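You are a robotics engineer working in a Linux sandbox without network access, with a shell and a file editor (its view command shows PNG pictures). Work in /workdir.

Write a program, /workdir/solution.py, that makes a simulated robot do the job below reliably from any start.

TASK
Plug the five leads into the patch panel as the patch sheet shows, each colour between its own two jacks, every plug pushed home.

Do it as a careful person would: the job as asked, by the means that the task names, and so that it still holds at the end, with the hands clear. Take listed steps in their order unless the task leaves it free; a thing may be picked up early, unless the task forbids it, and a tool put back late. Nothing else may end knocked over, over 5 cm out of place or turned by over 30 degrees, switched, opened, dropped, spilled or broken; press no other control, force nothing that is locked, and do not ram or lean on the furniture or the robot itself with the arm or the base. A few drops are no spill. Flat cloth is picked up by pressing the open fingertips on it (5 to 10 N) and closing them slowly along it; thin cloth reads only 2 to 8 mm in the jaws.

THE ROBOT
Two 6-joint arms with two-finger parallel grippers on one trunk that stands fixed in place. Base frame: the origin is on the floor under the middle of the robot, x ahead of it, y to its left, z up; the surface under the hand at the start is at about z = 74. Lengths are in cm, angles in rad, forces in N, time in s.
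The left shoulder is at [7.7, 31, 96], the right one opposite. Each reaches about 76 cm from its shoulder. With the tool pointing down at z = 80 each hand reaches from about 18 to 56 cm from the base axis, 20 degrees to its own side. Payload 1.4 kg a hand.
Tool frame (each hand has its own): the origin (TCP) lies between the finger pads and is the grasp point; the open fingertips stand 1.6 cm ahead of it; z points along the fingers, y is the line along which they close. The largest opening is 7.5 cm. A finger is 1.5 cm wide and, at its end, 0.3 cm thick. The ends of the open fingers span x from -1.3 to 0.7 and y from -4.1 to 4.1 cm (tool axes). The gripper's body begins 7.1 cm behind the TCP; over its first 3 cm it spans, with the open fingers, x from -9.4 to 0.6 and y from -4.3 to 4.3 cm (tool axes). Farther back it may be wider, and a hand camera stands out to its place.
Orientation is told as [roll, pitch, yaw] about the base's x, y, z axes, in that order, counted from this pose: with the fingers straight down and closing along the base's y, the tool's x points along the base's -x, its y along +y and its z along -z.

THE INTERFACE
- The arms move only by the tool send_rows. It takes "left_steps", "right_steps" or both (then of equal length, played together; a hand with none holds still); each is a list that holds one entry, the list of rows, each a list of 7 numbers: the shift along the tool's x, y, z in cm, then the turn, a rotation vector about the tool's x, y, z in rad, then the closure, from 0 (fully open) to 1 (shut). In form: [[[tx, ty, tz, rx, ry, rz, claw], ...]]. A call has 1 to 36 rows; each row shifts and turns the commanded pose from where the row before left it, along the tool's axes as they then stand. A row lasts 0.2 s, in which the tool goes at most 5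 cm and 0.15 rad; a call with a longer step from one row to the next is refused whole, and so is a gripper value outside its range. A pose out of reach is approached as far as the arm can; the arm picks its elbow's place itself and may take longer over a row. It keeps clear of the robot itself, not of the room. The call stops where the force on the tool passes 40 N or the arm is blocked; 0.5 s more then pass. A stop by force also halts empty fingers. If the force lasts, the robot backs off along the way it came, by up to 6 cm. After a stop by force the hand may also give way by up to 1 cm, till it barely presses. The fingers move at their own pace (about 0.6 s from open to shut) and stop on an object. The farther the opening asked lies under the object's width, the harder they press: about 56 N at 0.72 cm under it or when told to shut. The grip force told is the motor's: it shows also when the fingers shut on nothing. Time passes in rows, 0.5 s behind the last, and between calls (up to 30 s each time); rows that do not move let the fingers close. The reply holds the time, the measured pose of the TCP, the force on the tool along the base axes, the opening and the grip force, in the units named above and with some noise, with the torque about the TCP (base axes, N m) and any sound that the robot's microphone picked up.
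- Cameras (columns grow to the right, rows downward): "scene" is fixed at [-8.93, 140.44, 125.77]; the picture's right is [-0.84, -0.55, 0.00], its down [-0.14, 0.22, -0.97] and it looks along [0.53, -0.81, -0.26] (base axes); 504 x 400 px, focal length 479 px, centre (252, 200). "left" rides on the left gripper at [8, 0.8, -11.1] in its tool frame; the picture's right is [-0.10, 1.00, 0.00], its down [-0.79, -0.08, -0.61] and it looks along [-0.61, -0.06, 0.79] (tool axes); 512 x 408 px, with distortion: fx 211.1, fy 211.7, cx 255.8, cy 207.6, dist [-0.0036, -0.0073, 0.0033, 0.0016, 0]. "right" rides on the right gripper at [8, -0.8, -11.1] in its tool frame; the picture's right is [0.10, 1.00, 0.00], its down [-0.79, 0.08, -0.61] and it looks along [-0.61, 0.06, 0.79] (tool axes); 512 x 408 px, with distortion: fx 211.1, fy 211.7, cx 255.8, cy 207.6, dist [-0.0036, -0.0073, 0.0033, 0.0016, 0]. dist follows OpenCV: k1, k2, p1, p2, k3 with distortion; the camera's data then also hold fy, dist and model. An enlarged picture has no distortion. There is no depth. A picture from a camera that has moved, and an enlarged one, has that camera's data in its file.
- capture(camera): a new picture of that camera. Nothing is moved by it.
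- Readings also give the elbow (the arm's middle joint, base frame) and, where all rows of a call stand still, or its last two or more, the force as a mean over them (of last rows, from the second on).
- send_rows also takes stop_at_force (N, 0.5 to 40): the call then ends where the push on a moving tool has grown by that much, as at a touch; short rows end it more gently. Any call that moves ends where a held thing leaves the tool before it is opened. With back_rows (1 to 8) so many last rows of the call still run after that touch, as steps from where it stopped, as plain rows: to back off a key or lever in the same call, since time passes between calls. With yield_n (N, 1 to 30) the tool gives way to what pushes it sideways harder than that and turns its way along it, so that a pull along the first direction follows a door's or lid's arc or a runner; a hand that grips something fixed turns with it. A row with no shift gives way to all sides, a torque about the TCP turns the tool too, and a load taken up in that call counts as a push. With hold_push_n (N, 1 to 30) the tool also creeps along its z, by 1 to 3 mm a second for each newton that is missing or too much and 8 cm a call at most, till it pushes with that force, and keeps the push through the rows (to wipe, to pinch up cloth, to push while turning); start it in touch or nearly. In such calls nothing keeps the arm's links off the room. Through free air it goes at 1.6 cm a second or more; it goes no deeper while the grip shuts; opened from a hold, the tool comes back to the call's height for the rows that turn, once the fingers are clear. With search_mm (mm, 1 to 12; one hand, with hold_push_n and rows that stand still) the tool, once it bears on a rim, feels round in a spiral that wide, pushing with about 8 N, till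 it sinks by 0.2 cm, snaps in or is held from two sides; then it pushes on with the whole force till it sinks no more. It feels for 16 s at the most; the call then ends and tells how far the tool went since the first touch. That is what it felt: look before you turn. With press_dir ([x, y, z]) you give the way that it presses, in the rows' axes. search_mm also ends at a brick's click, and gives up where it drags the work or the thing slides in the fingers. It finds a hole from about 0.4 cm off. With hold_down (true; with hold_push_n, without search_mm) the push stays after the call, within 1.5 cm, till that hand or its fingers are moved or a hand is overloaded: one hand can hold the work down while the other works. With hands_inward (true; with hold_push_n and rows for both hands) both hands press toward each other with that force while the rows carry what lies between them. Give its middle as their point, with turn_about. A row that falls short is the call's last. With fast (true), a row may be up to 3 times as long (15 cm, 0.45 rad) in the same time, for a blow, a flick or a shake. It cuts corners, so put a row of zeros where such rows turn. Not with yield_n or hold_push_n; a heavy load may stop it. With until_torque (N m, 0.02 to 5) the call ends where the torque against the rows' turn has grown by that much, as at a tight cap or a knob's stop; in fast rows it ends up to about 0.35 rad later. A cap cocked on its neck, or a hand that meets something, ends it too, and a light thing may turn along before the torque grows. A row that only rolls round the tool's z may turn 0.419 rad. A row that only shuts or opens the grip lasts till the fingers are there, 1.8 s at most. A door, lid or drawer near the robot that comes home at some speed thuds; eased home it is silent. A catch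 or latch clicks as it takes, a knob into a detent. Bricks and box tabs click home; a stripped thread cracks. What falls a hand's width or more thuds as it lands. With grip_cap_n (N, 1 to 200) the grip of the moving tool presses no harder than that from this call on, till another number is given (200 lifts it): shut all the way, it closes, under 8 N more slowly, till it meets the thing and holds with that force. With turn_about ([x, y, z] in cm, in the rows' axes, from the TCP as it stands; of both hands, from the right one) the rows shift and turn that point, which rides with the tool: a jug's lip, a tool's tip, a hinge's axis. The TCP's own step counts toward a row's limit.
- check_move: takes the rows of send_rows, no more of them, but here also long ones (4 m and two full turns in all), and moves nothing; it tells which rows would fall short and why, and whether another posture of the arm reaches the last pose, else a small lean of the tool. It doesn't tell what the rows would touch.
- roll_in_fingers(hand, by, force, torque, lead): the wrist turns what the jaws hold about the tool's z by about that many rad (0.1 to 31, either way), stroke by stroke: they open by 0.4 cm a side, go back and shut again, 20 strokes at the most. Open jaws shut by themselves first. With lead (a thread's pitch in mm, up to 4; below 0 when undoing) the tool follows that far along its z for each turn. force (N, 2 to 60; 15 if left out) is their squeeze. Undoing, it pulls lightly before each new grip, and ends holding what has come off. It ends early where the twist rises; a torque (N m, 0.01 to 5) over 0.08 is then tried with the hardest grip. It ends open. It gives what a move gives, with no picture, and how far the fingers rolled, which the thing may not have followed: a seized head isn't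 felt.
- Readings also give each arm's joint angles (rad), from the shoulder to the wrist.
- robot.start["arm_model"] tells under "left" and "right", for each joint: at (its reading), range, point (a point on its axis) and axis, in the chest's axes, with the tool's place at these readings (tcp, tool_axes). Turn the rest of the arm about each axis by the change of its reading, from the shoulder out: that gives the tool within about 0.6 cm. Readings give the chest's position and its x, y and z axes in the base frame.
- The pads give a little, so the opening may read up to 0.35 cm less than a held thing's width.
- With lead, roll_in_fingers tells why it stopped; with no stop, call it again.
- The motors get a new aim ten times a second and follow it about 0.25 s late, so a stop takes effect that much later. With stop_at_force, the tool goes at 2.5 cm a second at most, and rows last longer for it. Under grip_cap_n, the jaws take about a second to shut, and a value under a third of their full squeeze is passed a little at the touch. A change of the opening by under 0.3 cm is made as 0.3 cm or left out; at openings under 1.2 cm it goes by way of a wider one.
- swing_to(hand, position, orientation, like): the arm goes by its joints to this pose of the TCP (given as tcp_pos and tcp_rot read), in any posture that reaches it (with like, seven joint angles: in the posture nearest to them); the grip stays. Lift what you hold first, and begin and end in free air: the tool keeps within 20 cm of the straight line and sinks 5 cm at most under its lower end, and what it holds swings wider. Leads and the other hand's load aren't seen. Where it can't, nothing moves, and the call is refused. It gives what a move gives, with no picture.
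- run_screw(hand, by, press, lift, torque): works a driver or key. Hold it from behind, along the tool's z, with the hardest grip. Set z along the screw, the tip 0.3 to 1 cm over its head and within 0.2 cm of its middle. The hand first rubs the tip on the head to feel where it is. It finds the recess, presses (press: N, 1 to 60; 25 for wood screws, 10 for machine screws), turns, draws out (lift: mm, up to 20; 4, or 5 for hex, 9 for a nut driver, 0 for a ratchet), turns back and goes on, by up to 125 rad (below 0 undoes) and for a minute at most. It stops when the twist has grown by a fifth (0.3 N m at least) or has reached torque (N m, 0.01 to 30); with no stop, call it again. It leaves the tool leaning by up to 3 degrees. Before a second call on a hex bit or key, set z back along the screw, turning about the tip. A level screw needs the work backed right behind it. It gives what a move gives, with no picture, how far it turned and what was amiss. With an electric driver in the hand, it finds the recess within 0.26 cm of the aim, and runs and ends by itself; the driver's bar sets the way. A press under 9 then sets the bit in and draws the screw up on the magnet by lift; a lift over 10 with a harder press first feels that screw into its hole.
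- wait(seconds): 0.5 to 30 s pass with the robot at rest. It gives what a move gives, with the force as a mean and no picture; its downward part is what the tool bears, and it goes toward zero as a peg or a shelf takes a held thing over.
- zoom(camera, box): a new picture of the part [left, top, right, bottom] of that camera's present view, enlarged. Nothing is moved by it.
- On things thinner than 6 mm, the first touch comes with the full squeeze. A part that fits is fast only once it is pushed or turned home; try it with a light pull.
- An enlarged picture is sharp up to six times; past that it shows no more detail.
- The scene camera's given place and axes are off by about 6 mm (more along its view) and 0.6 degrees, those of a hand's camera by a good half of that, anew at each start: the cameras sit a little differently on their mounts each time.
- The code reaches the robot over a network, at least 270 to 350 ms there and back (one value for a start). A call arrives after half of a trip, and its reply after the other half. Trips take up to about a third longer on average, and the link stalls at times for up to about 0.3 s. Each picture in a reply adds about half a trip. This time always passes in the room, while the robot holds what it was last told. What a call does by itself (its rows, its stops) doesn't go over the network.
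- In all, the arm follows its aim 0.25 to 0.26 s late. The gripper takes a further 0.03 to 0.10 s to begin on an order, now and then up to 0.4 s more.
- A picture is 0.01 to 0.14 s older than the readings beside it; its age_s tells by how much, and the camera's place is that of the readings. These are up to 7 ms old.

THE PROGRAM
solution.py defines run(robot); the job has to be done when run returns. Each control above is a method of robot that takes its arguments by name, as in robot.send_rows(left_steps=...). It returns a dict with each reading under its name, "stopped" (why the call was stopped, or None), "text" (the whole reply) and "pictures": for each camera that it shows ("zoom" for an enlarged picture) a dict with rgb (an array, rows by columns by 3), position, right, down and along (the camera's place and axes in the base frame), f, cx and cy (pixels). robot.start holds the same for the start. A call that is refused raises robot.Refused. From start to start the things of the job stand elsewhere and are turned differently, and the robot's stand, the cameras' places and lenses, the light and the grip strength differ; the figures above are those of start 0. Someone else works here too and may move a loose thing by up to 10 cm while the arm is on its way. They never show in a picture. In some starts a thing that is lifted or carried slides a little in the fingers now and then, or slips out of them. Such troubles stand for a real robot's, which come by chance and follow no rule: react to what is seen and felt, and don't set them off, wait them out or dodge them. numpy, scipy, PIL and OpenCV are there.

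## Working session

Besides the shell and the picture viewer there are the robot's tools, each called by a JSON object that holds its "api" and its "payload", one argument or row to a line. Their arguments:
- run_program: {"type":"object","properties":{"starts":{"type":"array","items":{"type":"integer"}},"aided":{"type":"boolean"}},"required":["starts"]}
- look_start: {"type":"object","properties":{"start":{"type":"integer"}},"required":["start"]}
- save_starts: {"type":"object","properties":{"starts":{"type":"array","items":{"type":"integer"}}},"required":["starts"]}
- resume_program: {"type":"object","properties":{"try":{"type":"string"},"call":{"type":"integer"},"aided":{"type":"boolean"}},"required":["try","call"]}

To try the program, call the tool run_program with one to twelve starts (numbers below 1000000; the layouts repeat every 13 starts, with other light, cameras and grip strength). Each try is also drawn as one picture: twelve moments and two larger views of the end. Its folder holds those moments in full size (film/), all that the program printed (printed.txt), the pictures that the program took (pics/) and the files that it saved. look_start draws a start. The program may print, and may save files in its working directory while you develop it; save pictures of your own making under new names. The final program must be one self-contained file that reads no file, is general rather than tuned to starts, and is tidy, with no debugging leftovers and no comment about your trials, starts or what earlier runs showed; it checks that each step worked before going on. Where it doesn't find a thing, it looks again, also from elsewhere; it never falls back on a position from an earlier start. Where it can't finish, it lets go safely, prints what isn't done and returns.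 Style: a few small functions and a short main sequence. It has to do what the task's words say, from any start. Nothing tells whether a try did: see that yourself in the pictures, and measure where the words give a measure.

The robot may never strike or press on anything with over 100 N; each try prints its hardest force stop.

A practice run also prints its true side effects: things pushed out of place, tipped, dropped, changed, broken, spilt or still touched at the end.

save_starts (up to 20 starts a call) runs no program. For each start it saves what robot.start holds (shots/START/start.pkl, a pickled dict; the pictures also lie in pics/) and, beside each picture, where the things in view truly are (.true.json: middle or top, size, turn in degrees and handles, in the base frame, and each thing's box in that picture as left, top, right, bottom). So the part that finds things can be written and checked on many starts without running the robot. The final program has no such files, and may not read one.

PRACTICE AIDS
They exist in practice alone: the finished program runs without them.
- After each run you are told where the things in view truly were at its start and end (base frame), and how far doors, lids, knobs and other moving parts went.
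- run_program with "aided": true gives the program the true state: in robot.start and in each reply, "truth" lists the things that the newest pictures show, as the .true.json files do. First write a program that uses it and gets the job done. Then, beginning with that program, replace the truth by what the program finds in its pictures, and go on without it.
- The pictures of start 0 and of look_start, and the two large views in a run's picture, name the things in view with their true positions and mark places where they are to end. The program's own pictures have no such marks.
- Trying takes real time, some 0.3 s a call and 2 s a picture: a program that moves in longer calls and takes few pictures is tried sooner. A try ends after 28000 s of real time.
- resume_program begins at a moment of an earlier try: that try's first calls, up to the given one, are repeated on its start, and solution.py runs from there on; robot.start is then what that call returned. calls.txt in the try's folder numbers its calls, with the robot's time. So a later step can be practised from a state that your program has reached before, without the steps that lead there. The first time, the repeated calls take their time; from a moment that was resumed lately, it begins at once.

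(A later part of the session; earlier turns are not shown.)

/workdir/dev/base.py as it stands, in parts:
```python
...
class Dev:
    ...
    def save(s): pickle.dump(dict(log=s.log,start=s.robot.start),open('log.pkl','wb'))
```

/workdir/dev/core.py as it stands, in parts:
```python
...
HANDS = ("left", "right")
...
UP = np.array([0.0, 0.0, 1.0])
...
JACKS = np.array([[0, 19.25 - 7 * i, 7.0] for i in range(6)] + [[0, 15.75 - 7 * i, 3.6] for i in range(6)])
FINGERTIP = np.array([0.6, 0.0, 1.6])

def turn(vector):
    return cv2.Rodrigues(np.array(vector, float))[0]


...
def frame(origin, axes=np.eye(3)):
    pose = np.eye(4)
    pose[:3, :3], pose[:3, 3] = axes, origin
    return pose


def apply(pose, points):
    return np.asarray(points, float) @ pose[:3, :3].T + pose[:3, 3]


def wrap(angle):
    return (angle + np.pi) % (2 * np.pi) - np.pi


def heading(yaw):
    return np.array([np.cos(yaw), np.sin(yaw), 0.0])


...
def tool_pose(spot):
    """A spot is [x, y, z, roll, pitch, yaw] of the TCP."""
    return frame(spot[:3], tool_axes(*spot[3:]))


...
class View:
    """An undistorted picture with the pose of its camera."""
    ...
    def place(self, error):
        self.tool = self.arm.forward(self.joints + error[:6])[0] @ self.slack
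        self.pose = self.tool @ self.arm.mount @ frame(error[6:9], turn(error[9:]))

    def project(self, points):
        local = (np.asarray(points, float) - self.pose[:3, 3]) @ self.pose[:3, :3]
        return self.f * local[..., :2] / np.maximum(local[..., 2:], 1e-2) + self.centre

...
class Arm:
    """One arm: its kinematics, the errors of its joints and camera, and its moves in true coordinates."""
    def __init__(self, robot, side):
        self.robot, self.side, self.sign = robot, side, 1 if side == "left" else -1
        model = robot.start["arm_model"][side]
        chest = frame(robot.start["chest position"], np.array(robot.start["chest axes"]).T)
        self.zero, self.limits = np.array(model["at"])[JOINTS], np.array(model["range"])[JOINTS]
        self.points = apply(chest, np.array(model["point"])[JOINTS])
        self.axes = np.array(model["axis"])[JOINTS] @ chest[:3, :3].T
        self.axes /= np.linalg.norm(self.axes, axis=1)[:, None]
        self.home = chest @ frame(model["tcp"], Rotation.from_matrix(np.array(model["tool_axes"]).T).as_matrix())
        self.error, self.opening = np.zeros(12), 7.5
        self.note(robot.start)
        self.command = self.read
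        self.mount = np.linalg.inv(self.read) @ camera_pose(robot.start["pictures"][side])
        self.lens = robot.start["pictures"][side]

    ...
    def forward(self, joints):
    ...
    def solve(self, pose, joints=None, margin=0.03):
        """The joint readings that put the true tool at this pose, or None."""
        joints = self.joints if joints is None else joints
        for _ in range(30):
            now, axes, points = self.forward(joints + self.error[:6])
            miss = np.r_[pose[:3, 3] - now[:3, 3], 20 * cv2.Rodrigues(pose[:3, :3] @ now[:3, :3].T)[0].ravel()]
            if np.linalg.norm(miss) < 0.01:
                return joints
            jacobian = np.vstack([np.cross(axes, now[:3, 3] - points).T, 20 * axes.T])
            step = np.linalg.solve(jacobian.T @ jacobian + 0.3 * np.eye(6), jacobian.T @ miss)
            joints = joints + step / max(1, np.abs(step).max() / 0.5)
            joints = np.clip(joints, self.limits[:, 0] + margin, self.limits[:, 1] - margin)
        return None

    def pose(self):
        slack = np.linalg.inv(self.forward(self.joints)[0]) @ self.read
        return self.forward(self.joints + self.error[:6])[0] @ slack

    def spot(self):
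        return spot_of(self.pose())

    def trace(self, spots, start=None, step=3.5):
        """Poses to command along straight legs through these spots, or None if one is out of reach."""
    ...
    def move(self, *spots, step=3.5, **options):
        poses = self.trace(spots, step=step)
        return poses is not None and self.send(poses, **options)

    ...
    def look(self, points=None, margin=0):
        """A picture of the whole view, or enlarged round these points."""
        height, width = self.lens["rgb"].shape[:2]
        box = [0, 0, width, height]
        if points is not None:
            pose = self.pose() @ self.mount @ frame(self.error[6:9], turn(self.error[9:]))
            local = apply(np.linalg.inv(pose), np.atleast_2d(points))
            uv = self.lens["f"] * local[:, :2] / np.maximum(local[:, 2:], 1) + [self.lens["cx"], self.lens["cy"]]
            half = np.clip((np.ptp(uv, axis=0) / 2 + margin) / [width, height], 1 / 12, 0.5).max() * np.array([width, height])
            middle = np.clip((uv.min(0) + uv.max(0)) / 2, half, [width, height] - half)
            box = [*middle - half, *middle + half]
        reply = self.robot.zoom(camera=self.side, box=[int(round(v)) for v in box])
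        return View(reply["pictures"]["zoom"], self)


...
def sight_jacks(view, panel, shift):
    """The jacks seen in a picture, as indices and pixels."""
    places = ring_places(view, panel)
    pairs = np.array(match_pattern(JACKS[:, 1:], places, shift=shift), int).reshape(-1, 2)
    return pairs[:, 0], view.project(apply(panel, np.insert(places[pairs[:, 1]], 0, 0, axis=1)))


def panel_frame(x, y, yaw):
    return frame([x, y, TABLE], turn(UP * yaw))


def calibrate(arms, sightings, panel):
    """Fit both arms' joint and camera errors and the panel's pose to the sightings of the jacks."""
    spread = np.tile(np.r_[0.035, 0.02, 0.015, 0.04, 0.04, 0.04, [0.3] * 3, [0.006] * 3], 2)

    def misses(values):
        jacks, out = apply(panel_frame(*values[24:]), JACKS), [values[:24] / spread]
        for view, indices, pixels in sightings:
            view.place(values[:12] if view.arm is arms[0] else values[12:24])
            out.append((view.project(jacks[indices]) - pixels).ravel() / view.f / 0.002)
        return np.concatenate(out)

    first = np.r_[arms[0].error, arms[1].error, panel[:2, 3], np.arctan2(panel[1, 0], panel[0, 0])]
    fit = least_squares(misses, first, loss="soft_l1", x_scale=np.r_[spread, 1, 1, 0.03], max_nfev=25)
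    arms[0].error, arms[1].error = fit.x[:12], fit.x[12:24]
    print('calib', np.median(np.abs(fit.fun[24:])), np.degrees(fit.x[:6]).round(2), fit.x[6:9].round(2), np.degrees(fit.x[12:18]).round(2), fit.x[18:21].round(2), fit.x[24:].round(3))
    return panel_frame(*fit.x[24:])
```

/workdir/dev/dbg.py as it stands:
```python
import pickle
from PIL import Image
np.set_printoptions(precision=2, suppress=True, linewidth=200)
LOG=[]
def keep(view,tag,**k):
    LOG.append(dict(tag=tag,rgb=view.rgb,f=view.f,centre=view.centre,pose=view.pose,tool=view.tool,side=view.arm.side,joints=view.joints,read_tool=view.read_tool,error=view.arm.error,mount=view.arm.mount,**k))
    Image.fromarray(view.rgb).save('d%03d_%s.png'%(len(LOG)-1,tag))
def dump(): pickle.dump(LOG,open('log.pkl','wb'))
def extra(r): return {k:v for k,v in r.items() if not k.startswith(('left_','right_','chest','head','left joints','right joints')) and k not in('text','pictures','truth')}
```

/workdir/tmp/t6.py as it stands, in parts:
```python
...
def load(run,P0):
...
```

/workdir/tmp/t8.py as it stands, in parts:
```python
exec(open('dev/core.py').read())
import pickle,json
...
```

```bash
cd /workdir; python3 - <<'EOF'
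s=open('dev/core.py').read()
s=s.replace('''        self.tool = self.arm.forward(self.joints + error[:6])[0] @ self.slack
        self.pose = self.tool @ self.arm.mount @ frame(error[6:9], turn(error[9:]))
''','''        self.tool = frame(error[12:]) @ self.arm.forward(self.joints + error[:6])[0] @ self.slack
        self.pose = self.tool @ self.arm.mount @ frame(error[6:9], turn(error[9:12]))
''')
s=s.replace("np.zeros(12), 7.5","np.zeros(15), 7.5")
s=s.replace("miss = np.r_[pose[:3, 3] - now[:3, 3], 20","miss = np.r_[pose[:3, 3] - self.error[12:] - now[:3, 3], 20")
s=s.replace("return self.forward(self.joints + self.error[:6])[0] @ slack","return frame(self.error[12:]) @ self.forward(self.joints + self.error[:6])[0] @ slack")
s=s.replace("frame(self.error[6:9], turn(self.error[9:]))","frame(self.error[6:9], turn(self.error[9:12]))")
i=s.index("def calibrate(")
s=s[:i]+'''def sight_fingertips(view):
    """The pixels of the two open fingertips, dark against the table, or None."""
    value, pixels = cv2.GaussianBlur(view.rgb.max(2), (0, 0), 1).astype(float), []
    reach = int(0.075 * view.f)
    for u, v in view.project(apply(view.tool, OPEN_TIPS)).astype(int):
        left, top = max(u - reach, 0), max(v - reach, 0)
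        patch = value[top:v + 2 * reach, left:u + reach]
        dark, light = np.percentile(patch, 8), np.percentile(patch[:reach], 25)
        _, labels = cv2.connectedComponents((patch < dark + 0.45 * (light - dark)).astype(np.uint8))
        rows, columns = np.nonzero(labels == np.bincount(labels[-1], labels[-1] > 0).argmax())
        if light < 1.4 * dark or rows.min() < 2:
            return None
        pixels.append([left + columns[rows < rows.min() + 0.006 * view.f].mean(), top + rows.min() - 0.5])
    return np.array(pixels)


def calibrate(arms, sightings, panel):
    """Fit both arms' errors and the panel's pose to sightings of the jacks and of the fingertips."""
    spread = np.tile(np.r_[0.03, 0.02, 0.015, 0.04, 0.04, 0.04, [0.35] * 3, [0.006] * 3, [0.5] * 3], 2)

    def misses(values):
        jacks, out = apply(panel_frame(*values[30:]), JACKS), [values[:30] / spread]
        for view, indices, pixels in sightings:
            view.place(values[:15] if view.arm is arms[0] else values[15:30])
            points = apply(view.tool, OPEN_TIPS) if indices is None else jacks[indices]
            out.append((view.project(points) - pixels).ravel() / view.f / 0.002)
            out.append((view.tool[:3, 3] - view.read_tool[:3, 3]) / 1.2)
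        return np.concatenate(out)

    first = np.r_[arms[0].error, arms[1].error, panel[:2, 3], np.arctan2(panel[1, 0], panel[0, 0])]
    fit = least_squares(misses, first, loss="soft_l1", x_scale=np.r_[spread, 1, 1, 0.03], max_nfev=25)
    arms[0].error, arms[1].error = fit.x[:15], fit.x[15:30]
    return panel_frame(*fit.x[30:])
'''
s=s.replace("FINGERTIP = np.array([0.6, 0.0, 1.6])","FINGERTIP = np.array([0.55, 0.0, 1.55])\nOPEN_TIPS = FINGERTIP + [[0, -3.9, 0], [0, 3.9, 0]]")
open('dev/core.py','w').write(s)
EOF
cat > dev/cal.py <<'EOF'
def park(a): a.move([26,a.sign*46,100,0,-.3,0])
def calib(robot,arms):
    for a in arms: park(a)
    panel=panel_frame(48,8,0);S=[]
    for a in arms:
        s=a.sign
        for k,(x,y,z,r,p,w) in enumerate([(34,2,94,0,-.6,0),(38,0,86,0,-.75,0),(38,14,88,-.2,-.7,-.5),(36,-2,88,.2,-.7,.35),(38,8,97,.3,-.4,0),(36,2,97,-.3,-.4,0),(33,20,96,0,-.5,-.6),(41,10,82,0,-.7,0),(30,12,86,0,0,0)]):
            ok=a.move([x,panel[1,3]+s*y,z,s*r,p,s*w])
            if k==8:
                v=a.look(apply(a.pose(),OPEN_TIPS),20);px=sight_fingertips(v);keep(v,'tips',px=px)
                if px is not None: S.append((v,None,px))
                continue
            v=a.look();i,px=sight_jacks(v,panel,99 if not S else 4.5);print(a.side,k,ok,len(i),end='; ');keep(v,'cal',i=i,px=px)
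            if len(i)>5:
                S.append((v,i,px))
                if k<2: panel=calibrate(arms,S,panel)
        panel=calibrate(arms,S,panel)
        a.move([32,panel[1,3]+s*12,97,0,-.3,0]);park(a)
    for a in arms: print('\n',np.degrees(a.error[:6]),a.error[6:9],np.degrees(a.error[9:12]),a.error[12:],panel[:3,3],panel[1,0])
    return panel
EOF
cat > dev/e5.py <<'EOF'
def truth(robot,T):
    for t in robot.capture(camera='scene')['truth']: add(T,t)
def add(T,t):
    if 'plug' in t['name'] and not any(np.allclose(t['centre'],u['centre'],atol=.3) for u in T): T.append(t)
def run(robot):
    arms=[Arm(robot,h) for h in HANDS];L,R=arms
    panel=calib(robot,arms);T=[]
    for a in arms:
        s=a.sign
        for k,sp in enumerate([(54,panel[1,3]+s*38,98,0,-.1,0),(42,panel[1,3]+s*36,98,0,0,0),(39,panel[1,3]+s*10,98,0,0,0)]):
            ok=a.move(sp);keep(a.look(),'survey',panel=panel,ok=ok)
            for t in robot.capture(camera=a.side)['truth']: add(T,t)
        if s>0:
            a.move([32,panel[1,3],100,0,-1.15,0]);keep(a.look(),'sheetwide',panel=panel);keep(a.look(apply(panel,[[26,-22,36],[26,22,18]]),10),'sheet',panel=panel)
        park(a)
    for a in arms:
        n=0
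        for t in T:
            c=np.array(t['centre']);yaw=wrap(np.radians(t['yaw']+90))
            col=t['name'].split()[0]
            if (col in('red','yellow'))!=(a is R) and col!='white': continue
            if col!='white' and any(e.get('t',{}).get('name')==t['name'] for e in LOG): continue
            for dz,p in((12,-.25),(9,-.7)):
                sp=np.r_[c-(1 if p<-.5 else -3)*heading(yaw)+UP*(dz+2),0,p,yaw]
                here=a.spot();hi=sp.copy();hi[2]=96;here[2]=96
                if a.trace([here,hi,sp]) is None: print('no reach',a.side,col,p);continue
                ok=a.move(sp) if np.linalg.norm(sp[:2]-here[:2])<6 else a.move(here,hi,sp)
                keep(a.look(c,55),'close',t=t,panel=panel,ok=ok)
        here=a.spot();here[2]=97;a.move(here);park(a)
    LOG.append(dict(tag='truth',T=T,panel=panel,start={k:v for k,v in robot.start.items()}))
    dump()
EOF
cat dev/core.py dev/dbg.py dev/cal.py dev/e5.py > solution.py
```

```text
(no output)
```

{"api": "run_program", "payload": {
  "starts": [2,6,8,10],
  "aided": true
}}

```text
start 2: the program ran to its end; ended at 132 s after 81 calls; force stops 0; side effects: none; picture: runs/007_start2/film.png
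truly, at the start (base frame, cm): red patch lead middle [28.9, -23.9, 74.3]; red jack plug middle [43.1, -21.4, 74.7], turned -89.0 degrees; red jack plug middle [43.1, -26.2, 74.7], turned -89.0 degrees; yellow patch lead middle [46.0, -42.7, 74.2]; yellow jack plug middle [56.0, -32.3, 74.7], turned -53.0 degrees; yellow jack plug middle [58.9, -36.2, 74.7], turned -53.0 degrees; green patch lead middle [44.7, 43.8, 74.3]; green jack plug middle [59.0, 45.4, 74.7], turned -93.0 degrees; green jack plug middle [58.7, 40.6, 74.7], turned -93.0 degrees; blue patch lead middle [26.7, 32.4, 74.3]; blue jack plug middle [38.6, 40.5, 74.7], turned -65.0 degrees; blue jack plug middle [40.6, 36.2, 74.7], turned -65.0 degrees; white patch lead middle [36.9, 0.6, 74.3]; white jack plug middle [26.3, 10.3, 74.7], turned 38.0 degrees; white jack plug middle [30.0, 13.3, 74.7], turned 38.0 degrees
truly, at the end (base frame, cm): red patch lead middle [28.9, -23.9, 74.3]; red jack plug middle [43.1, -21.4, 74.7], turned -89.0 degrees; red jack plug middle [43.1, -26.2, 74.7], turned -89.0 degrees; yellow patch lead middle [46.0, -42.7, 74.2]; yellow jack plug middle [56.0, -32.3, 74.7], turned -53.0 degrees; yellow jack plug middle [58.9, -36.2, 74.7], turned -53.0 degrees; green patch lead middle [44.7, 43.8, 74.3]; green jack plug middle [59.0, 45.4, 74.7], turned -93.0 degrees; green jack plug middle [58.7, 40.6, 74.7], turned -93.0 degrees; blue patch lead middle [26.7, 32.4, 74.3]; blue jack plug middle [38.6, 40.5, 74.7], turned -65.0 degrees; blue jack plug middle [40.6, 36.2, 74.7], turned -65.0 degrees; white patch lead middle [36.9, 0.6, 74.3]; white jack plug middle [26.3, 10.3, 74.7], turned 38.0 degrees; white jack plug middle [30.0, 13.3, 74.7], turned 38.0 degrees
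left 0 True 12; left 1 True 12; left 2 True 12; left 3 True 12; left 4 True 12; left 5 True 12; left 6 True 11; left 7 True 11; right 0 True 12; right 1 True 12; right 2 True 12; right 3 False 12; right 4 False 12; right 5 True 12; right 6 True 9; right 7 True 11; 
 [-0.29  0.74  0.07 -0.43 -2.61  0.44] [-0.25  0.44 -0.08] [0.31 0.5  0.06] [-0.11  0.72  0.33] [47.66  8.99 74.  ] -0.004928166660656862

 [-0.2   0.66 -0.2   3.11  0.81 -0.08] [0.2  0.54 0.44] [0.01 0.14 0.2 ] [ 0.67  0.35 -0.1 ] [47.66  8.99 74.  ] -0.004928166660656862
no reach left green -0.25
no reach left white -0.25
no reach left white -0.7
no reach left white -0.25
no reach left white -0.7
no reach right yellow -0.25
no reach right white -0.25

start 6: the program ran to its end; ended at 127 s after 81 calls; force stops 0; side effects: none; picture: runs/007_start6/film.png
truly, at the start (base frame, cm): red patch lead middle [30.9, -23.9, 74.5]; red jack plug middle [41.3, -13.8, 74.7], turned 136.0 degrees; red jack plug middle [43.1, -18.1, 74.8], turned 108.0 degrees; yellow patch lead middle [29.5, -40.7, 74.3]; yellow jack plug middle [41.5, -32.7, 74.7], turned -66.0 degrees; yellow jack plug middle [43.4, -37.1, 74.7], turned -66.0 degrees; green patch lead middle [37.4, 48.9, 74.3]; green jack plug middle [48.8, 57.7, 74.7], turned -62.0 degrees; green jack plug middle [51.0, 53.5, 74.7], turned -62.0 degrees; blue patch lead middle [29.0, 38.9, 74.3]; blue jack plug middle [42.7, 34.4, 74.7], turned -118.0 degrees; blue jack plug middle [40.4, 30.1, 74.7], turned -118.0 degrees; white patch lead middle [30.1, -6.2, 74.5]; white jack plug middle [24.4, 6.8, 74.7], turned -155.0 degrees; white jack plug middle [29.2, 7.5, 74.8], turned 179.0 degrees
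truly, at the end (base frame, cm): red patch lead middle [30.9, -23.9, 74.5]; red jack plug middle [41.3, -13.8, 74.7], turned 136.0 degrees; red jack plug middle [43.1, -18.1, 74.8], turned 108.0 degrees; yellow patch lead middle [29.5, -40.7, 74.3]; yellow jack plug middle [41.5, -32.7, 74.7], turned -66.0 degrees; yellow jack plug middle [43.4, -37.1, 74.7], turned -66.0 degrees; green patch lead middle [37.4, 48.9, 74.3]; green jack plug middle [48.8, 57.7, 74.7], turned -62.0 degrees; green jack plug middle [51.0, 53.5, 74.7], turned -62.0 degrees; blue patch lead middle [29.0, 38.9, 74.3]; blue jack plug middle [42.7, 34.4, 74.7], turned -118.0 degrees; blue jack plug middle [40.4, 30.1, 74.7], turned -118.0 degrees; white patch lead middle [30.1, -6.2, 74.5]; white jack plug middle [24.4, 6.8, 74.7], turned -155.0 degrees; white jack plug middle [29.2, 7.5, 74.8], turned 179.0 degrees
left 0 True 12; left 1 True 12; left 2 True 11; left 3 True 12; left 4 True 12; left 5 True 12; left 6 True 10; left 7 True 11; right 0 True 12; right 1 True 12; right 2 True 12; right 3 False 12; right 4 False 12; right 5 True 12; right 6 True 10; right 7 True 10; 
 [ 0.61 -0.18 -0.48 -1.61  0.59 -2.17] [-0.09  0.55  0.4 ] [ 0.07 -0.13 -0.15] [-0.85  0.42 -0.14] [47.92  9.24 74.  ] -0.007285289716086765

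 [-0.77  1.08 -0.09  2.2  -0.72  2.99] [-0.34  0.32 -0.31] [ 0.19  0.55 -0.03] [0.6  0.26 0.32] [47.92  9.24 74.  ] -0.007285289716086765
no reach left green -0.25
no reach right red -0.25
no reach right red -0.7
no reach right red -0.25
no reach right red -0.7
no reach right white -0.25
no reach right white -0.7
no reach right white -0.25
no reach right white -0.7

start 8: the program ran to its end; ended at 131 s after 81 calls; force stops 0; side effects: none; picture: runs/007_start8/film.png
truly, at the start (base frame, cm): red patch lead middle [27.1, -9.7, 74.4]; red jack plug middle [39.9, -16.2, 74.7], turned -126.0 degrees; red jack plug middle [36.8, -20.3, 74.7], turned -126.0 degrees; yellow patch lead middle [43.2, -37.4, 74.3]; yellow jack plug middle [57.2, -40.7, 74.7], turned -113.0 degrees; yellow jack plug middle [55.3, -45.2, 74.7], turned -113.0 degrees; green patch lead middle [48.6, 41.3, 74.3]; green jack plug middle [58.4, 51.9, 74.7], turned -55.0 degrees; green jack plug middle [61.3, 48.1, 74.7], turned -53.0 degrees; blue patch lead middle [39.8, 41.3, 74.6]; blue jack plug middle [53.7, 38.3, 74.7], turned -111.0 degrees; blue jack plug middle [52.7, 34.6, 74.7], turned -113.0 degrees; white patch lead middle [31.7, 0.2, 74.7]; white jack plug middle [37.3, 13.0, 74.7], turned 162.0 degrees; white jack plug middle [39.4, 11.8, 74.9], turned 139.0 degrees
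truly, at the end (base frame, cm): red patch lead middle [27.1, -9.7, 74.4]; red jack plug middle [39.9, -16.2, 74.7], turned -126.0 degrees; red jack plug middle [36.8, -20.3, 74.7], turned -126.0 degrees; yellow patch lead middle [43.2, -37.4, 74.3]; yellow jack plug middle [57.2, -40.7, 74.7], turned -113.0 degrees; yellow jack plug middle [55.3, -45.2, 74.7], turned -113.0 degrees; green patch lead middle [48.6, 41.3, 74.3]; green jack plug middle [58.4, 51.9, 74.7], turned -55.0 degrees; green jack plug middle [61.3, 48.1, 74.7], turned -53.0 degrees; blue patch lead middle [39.8, 41.3, 74.6]; blue jack plug middle [53.7, 38.3, 74.7], turned -111.0 degrees; blue jack plug middle [52.7, 34.6, 74.7], turned -113.0 degrees; white patch lead middle [31.7, 0.2, 74.7]; white jack plug middle [37.3, 13.0, 74.7], turned 162.0 degrees; white jack plug middle [39.4, 11.8, 74.9], turned 139.0 degrees
left 0 True 12; left 1 True 12; left 2 True 11; left 3 True 12; left 4 True 12; left 5 True 12; left 6 True 10; left 7 True 11; right 0 True 12; right 1 True 12; right 2 True 12; right 3 True 12; right 4 True 12; right 5 True 12; right 6 True 12; right 7 True 11; 
 [-0.82  0.82  0.18  0.53 -1.22 -3.99] [-0.12  0.6   0.26] [ 0.47 -0.53 -0.2 ] [ 0.5  -0.62  0.38] [47.99  3.75 74.  ] 0.004019168388396014

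 [-0.11  0.66 -0.43 -3.24 -1.96 -0.85] [ 0.03 -0.13  0.53] [ 0.1   0.03 -0.07] [-0.95 -0.69  0.15] [47.99  3.75 74.  ] 0.004019168388396014
no reach left green -0.25
no reach left blue -0.25
no reach left white -0.7
no reach right yellow -0.25
no reach right white -0.25
no reach right white -0.7
no reach right white -0.25
no reach right white -0.7

start 10: the program ran to its end; ended at 139 s after 87 calls; force stops 0; side effects: none; picture: runs/007_start10/film.png
truly, at the start (base frame, cm): red patch lead middle [45.0, -33.1, 74.3]; red jack plug middle [59.3, -34.4, 74.7], turned -85.0 degrees; yellow patch lead middle [37.8, -45.5, 74.3]; yellow jack plug middle [48.9, -36.4, 74.8], turned -60.0 degrees; yellow jack plug middle [51.3, -40.7, 74.7], turned -61.0 degrees; green patch lead middle [44.5, 50.4, 74.3]; green jack plug middle [58.9, 49.6, 74.7], turned -103.0 degrees; green jack plug middle [57.8, 44.9, 74.7], turned -103.0 degrees; blue patch lead middle [26.3, 28.4, 74.3]; blue jack plug middle [38.6, 35.8, 74.7], turned -69.0 degrees; blue jack plug middle [40.4, 31.4, 74.7], turned -69.0 degrees; white patch lead middle [31.3, -9.5, 74.3]; white jack plug middle [29.1, 4.7, 74.7], turned -1.0 degrees; white jack plug middle [33.9, 4.6, 74.7], turned -1.0 degrees
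truly, at the end (base frame, cm): red patch lead middle [45.0, -33.1, 74.3]; red jack plug middle [58.9, -29.6, 74.7], turned -85.0 degrees; red jack plug middle [59.3, -34.4, 74.7], turned -85.0 degrees; yellow patch lead middle [37.8, -45.5, 74.3]; yellow jack plug middle [48.9, -36.4, 74.8], turned -60.0 degrees; yellow jack plug middle [51.3, -40.7, 74.7], turned -61.0 degrees; green patch lead middle [44.5, 50.4, 74.3]; green jack plug middle [58.9, 49.6, 74.7], turned -103.0 degrees; green jack plug middle [57.8, 44.9, 74.7], turned -103.0 degrees; blue patch lead middle [26.3, 28.4, 74.3]; blue jack plug middle [38.6, 35.8, 74.7], turned -69.0 degrees; blue jack plug middle [40.4, 31.4, 74.7], turned -69.0 degrees; white patch lead middle [31.3, -9.5, 74.3]; white jack plug middle [29.1, 4.7, 74.7], turned -1.0 degrees; white jack plug middle [33.9, 4.6, 74.7], turned -1.0 degrees
left 0 True 12; left 1 True 12; left 2 True 12; left 3 True 12; left 4 True 12; left 5 True 12; left 6 True 11; left 7 True 12; right 0 True 12; right 1 True 12; right 2 True 12; right 3 True 12; right 4 True 12; right 5 True 12; right 6 True 11; right 7 True 10; 
 [-0.48  0.89  0.31  2.11 -1.3   2.3 ] [ 0.12  0.11 -0.47] [0.64 0.19 0.08] [0.53 0.18 0.34] [47.25  3.87 74.  ] -0.003592840413524349

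 [ 0.73  0.99 -0.4   3.97  2.75 -1.1 ] [ 0.06  0.17 -0.36] [ 0.56  0.14 -0.18] [0.72 0.28 0.14] [47.25  3.87 74.  ] -0.003592840413524349
no reach left green -0.25
no reach left white -0.25
no reach left white -0.7
no reach left white -0.25
no reach left white -0.7
no reach right red -0.25
```

```bash
cd /workdir; cat > tmp/ld.py <<'EOF'
import pickle,sys,glob
from PIL import Image
def loadlog(run):
    L=pickle.load(open(f'/workdir/runs/{run}/log.pkl','rb'));out=[]
    for e in L:
        v=View.__new__(View);v.__dict__.update(e);out.append(v)
    return out
def tile(ims,cols,out='/workdir/tmp/a.png',scale=1):
    h=max(i.shape[0] for i in ims);w=max(i.shape[1] for i in ims);rows=(len(ims)+cols-1)//cols
    m=np.zeros((rows*h,cols*w,3),np.uint8)
    for k,i in enumerate(ims):
        if i.ndim==2: i=np.dstack([i]*3)
        m[k//cols*h:k//cols*h+i.shape[0],k%cols*w:k%cols*w+i.shape[1]]=np.clip(i,0,255)
    if scale!=1: m=cv2.resize(m,None,fx=scale,fy=scale,interpolation=cv2.INTER_AREA)
    Image.fromarray(m).save(out)
np.set_printoptions(precision=2,suppress=True,linewidth=200)
EOF
cat > tmp/t10.py <<'EOF'
exec(open('dev/core.py').read());exec(open('tmp/ld.py').read())
ims=[]
for run in('007_start6','007_start8'):
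    L=loadlog(run)
    for v in L:
        if v.tag in('survey','sheet','tips') and (v.tag!='tips' or v.side=='left'):
            im=v.rgb.copy()
            if v.tag=='tips':
                for p in v.px: cv2.circle(im,tuple(int(q) for q in p),3,(255,0,0))
            ims.append(im)
tile(ims,4,scale=.75)
EOF
python3 tmp/t10.py
```

```text
(no output)
```

View /workdir/tmp/a.png

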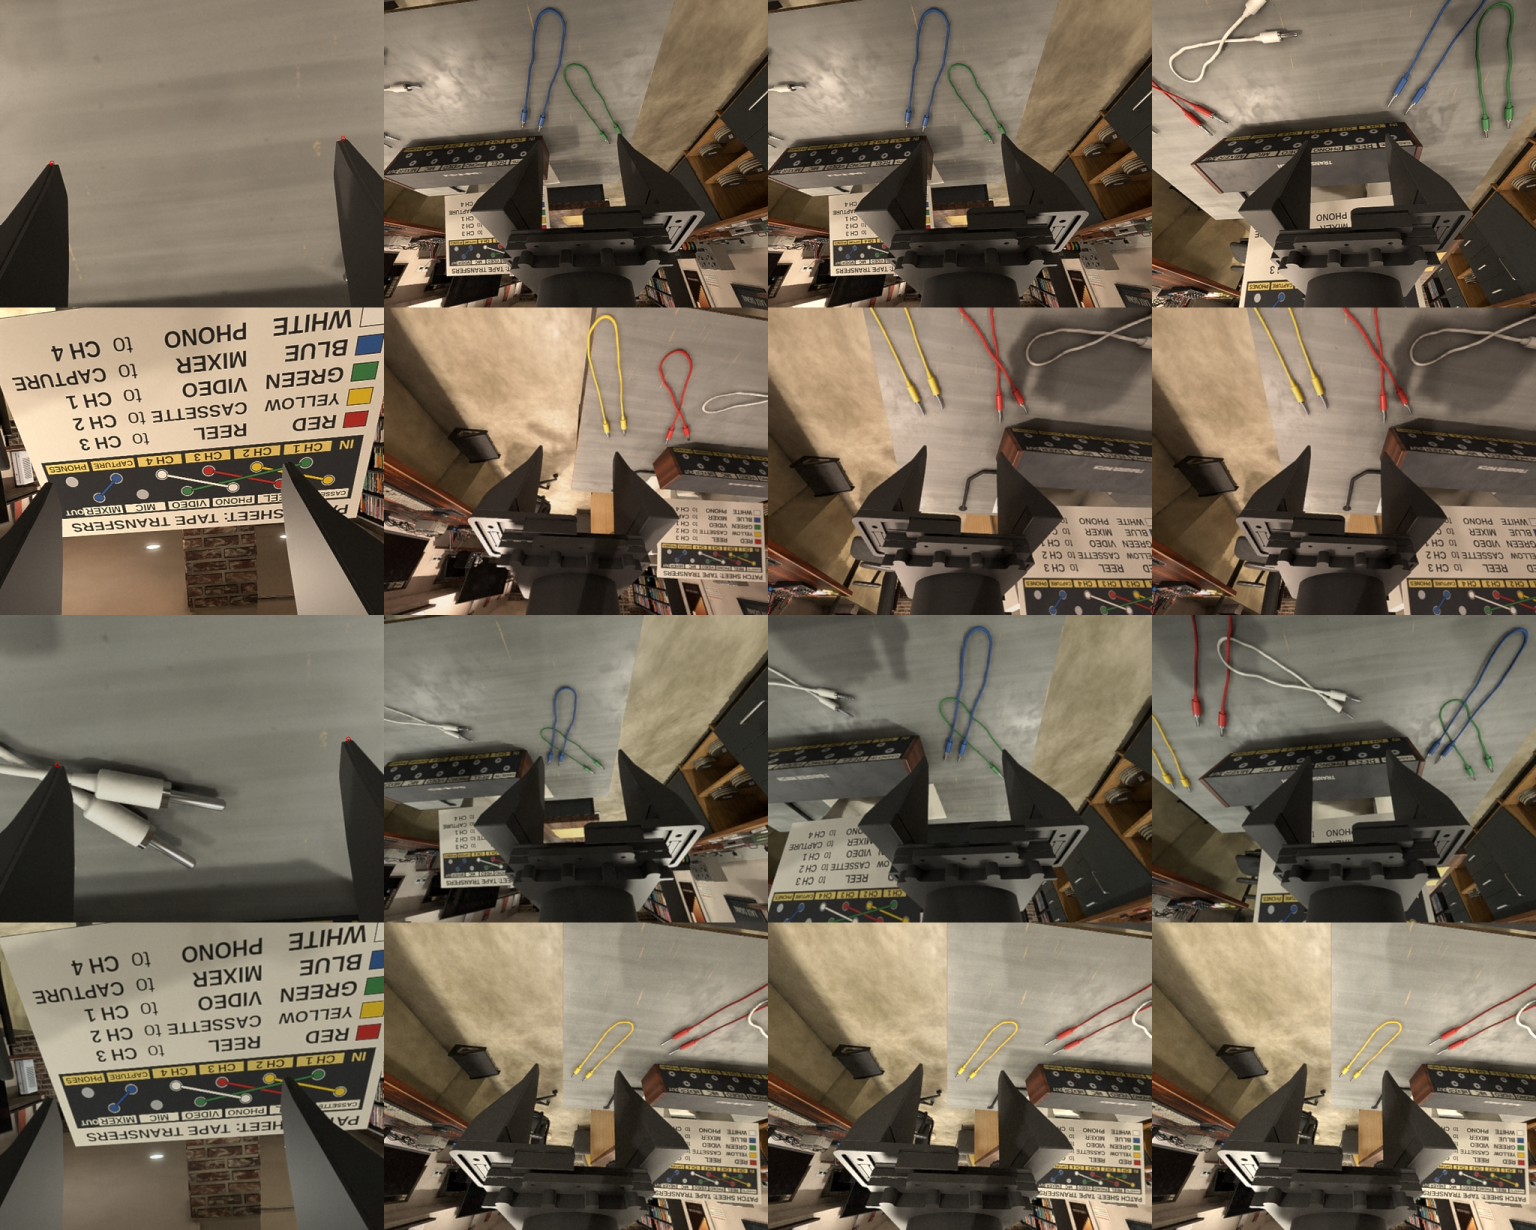

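```bash
cd /workdir; cat > tmp/t11.py <<'EOF'
exec(open('dev/core.py').read());exec(open('tmp/ld.py').read())
ims=[]
for run in('007_start6','007_start8','007_start10'):
    L=loadlog(run)
    for v in L:
        if v.tag=='close' and ('white' in v.t['name'] or len(ims)%3==0 or 'yell' in v.t['name']):
            im=v.rgb.copy();cv2.circle(im,tuple(int(q) for q in v.project(v.t['centre'])),4,(255,0,255),-1)
            ims.append(im)
tile(ims[:24],6,scale=.5)
class Rb: start=L[-1].start
a=Arm(Rb,'left')
for p in(0.15,0,-.2,-.4,-.7):
    s=''
    for z in(76,82,88,94,100):
        ok=[r for r in range(10,75) if a.solve(tool_pose([6+r,30,z,0,p,0])) is not None];s+=f' z{z}:{ok[0]}-{ok[-1]}' if ok else ' none'
    print(p,s)
for yaw in(0.8,1.2,1.57,1.9,2.1,2.3):
    s=''
    for p in(0,-.35,-.7):
        ok=[r for r in range(10,75) if a.solve(tool_pose([6+r,30,76,0,p,yaw])) is not None];s+=f' p{p}:{ok[0]}-{ok[-1]}' if ok else ' none'
    print('yaw',yaw,s)
for z in(78.5,82,86):
  ok=[y for y in range(-40,40) if a.solve(tool_pose([45,y,z,0,-.7,0])) is not None];ok2=[y for y in range(-40,40) if a.solve(tool_pose([35,y,z,0,-.7,0])) is not None];print(z,ok[0],ok2[0])
EOF
python3 tmp/t11.py
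```

```text
0.15  z76:10-45 z82:10-44 z88:10-41 z94:10-35 none
0  z76:10-49 z82:10-48 z88:10-46 z94:10-42 z100:11-34
-0.2  z76:11-53 z82:10-53 z88:10-51 z94:10-48 z100:10-44
-0.4  z76:16-58 z82:10-57 z88:10-56 z94:10-54 z100:10-50
-0.7  z76:24-65 z82:20-65 z88:11-64 z94:10-62 z100:10-59
yaw 0.8  p0:10-50 p-0.35:13-56 p-0.7:17-61
yaw 1.2  p0:10-51 p-0.35:12-54 p-0.7:11-57
yaw 1.57  p0:10-53 p-0.35:10-53 p-0.7:20-52
yaw 1.9  p0:11-54 p-0.35:14-51 none
yaw 2.1  p0:12-55 none none
yaw 2.3  p0:13-14 none none
78.5 -16 -21
82 -16 -20
86 -15 -19
```

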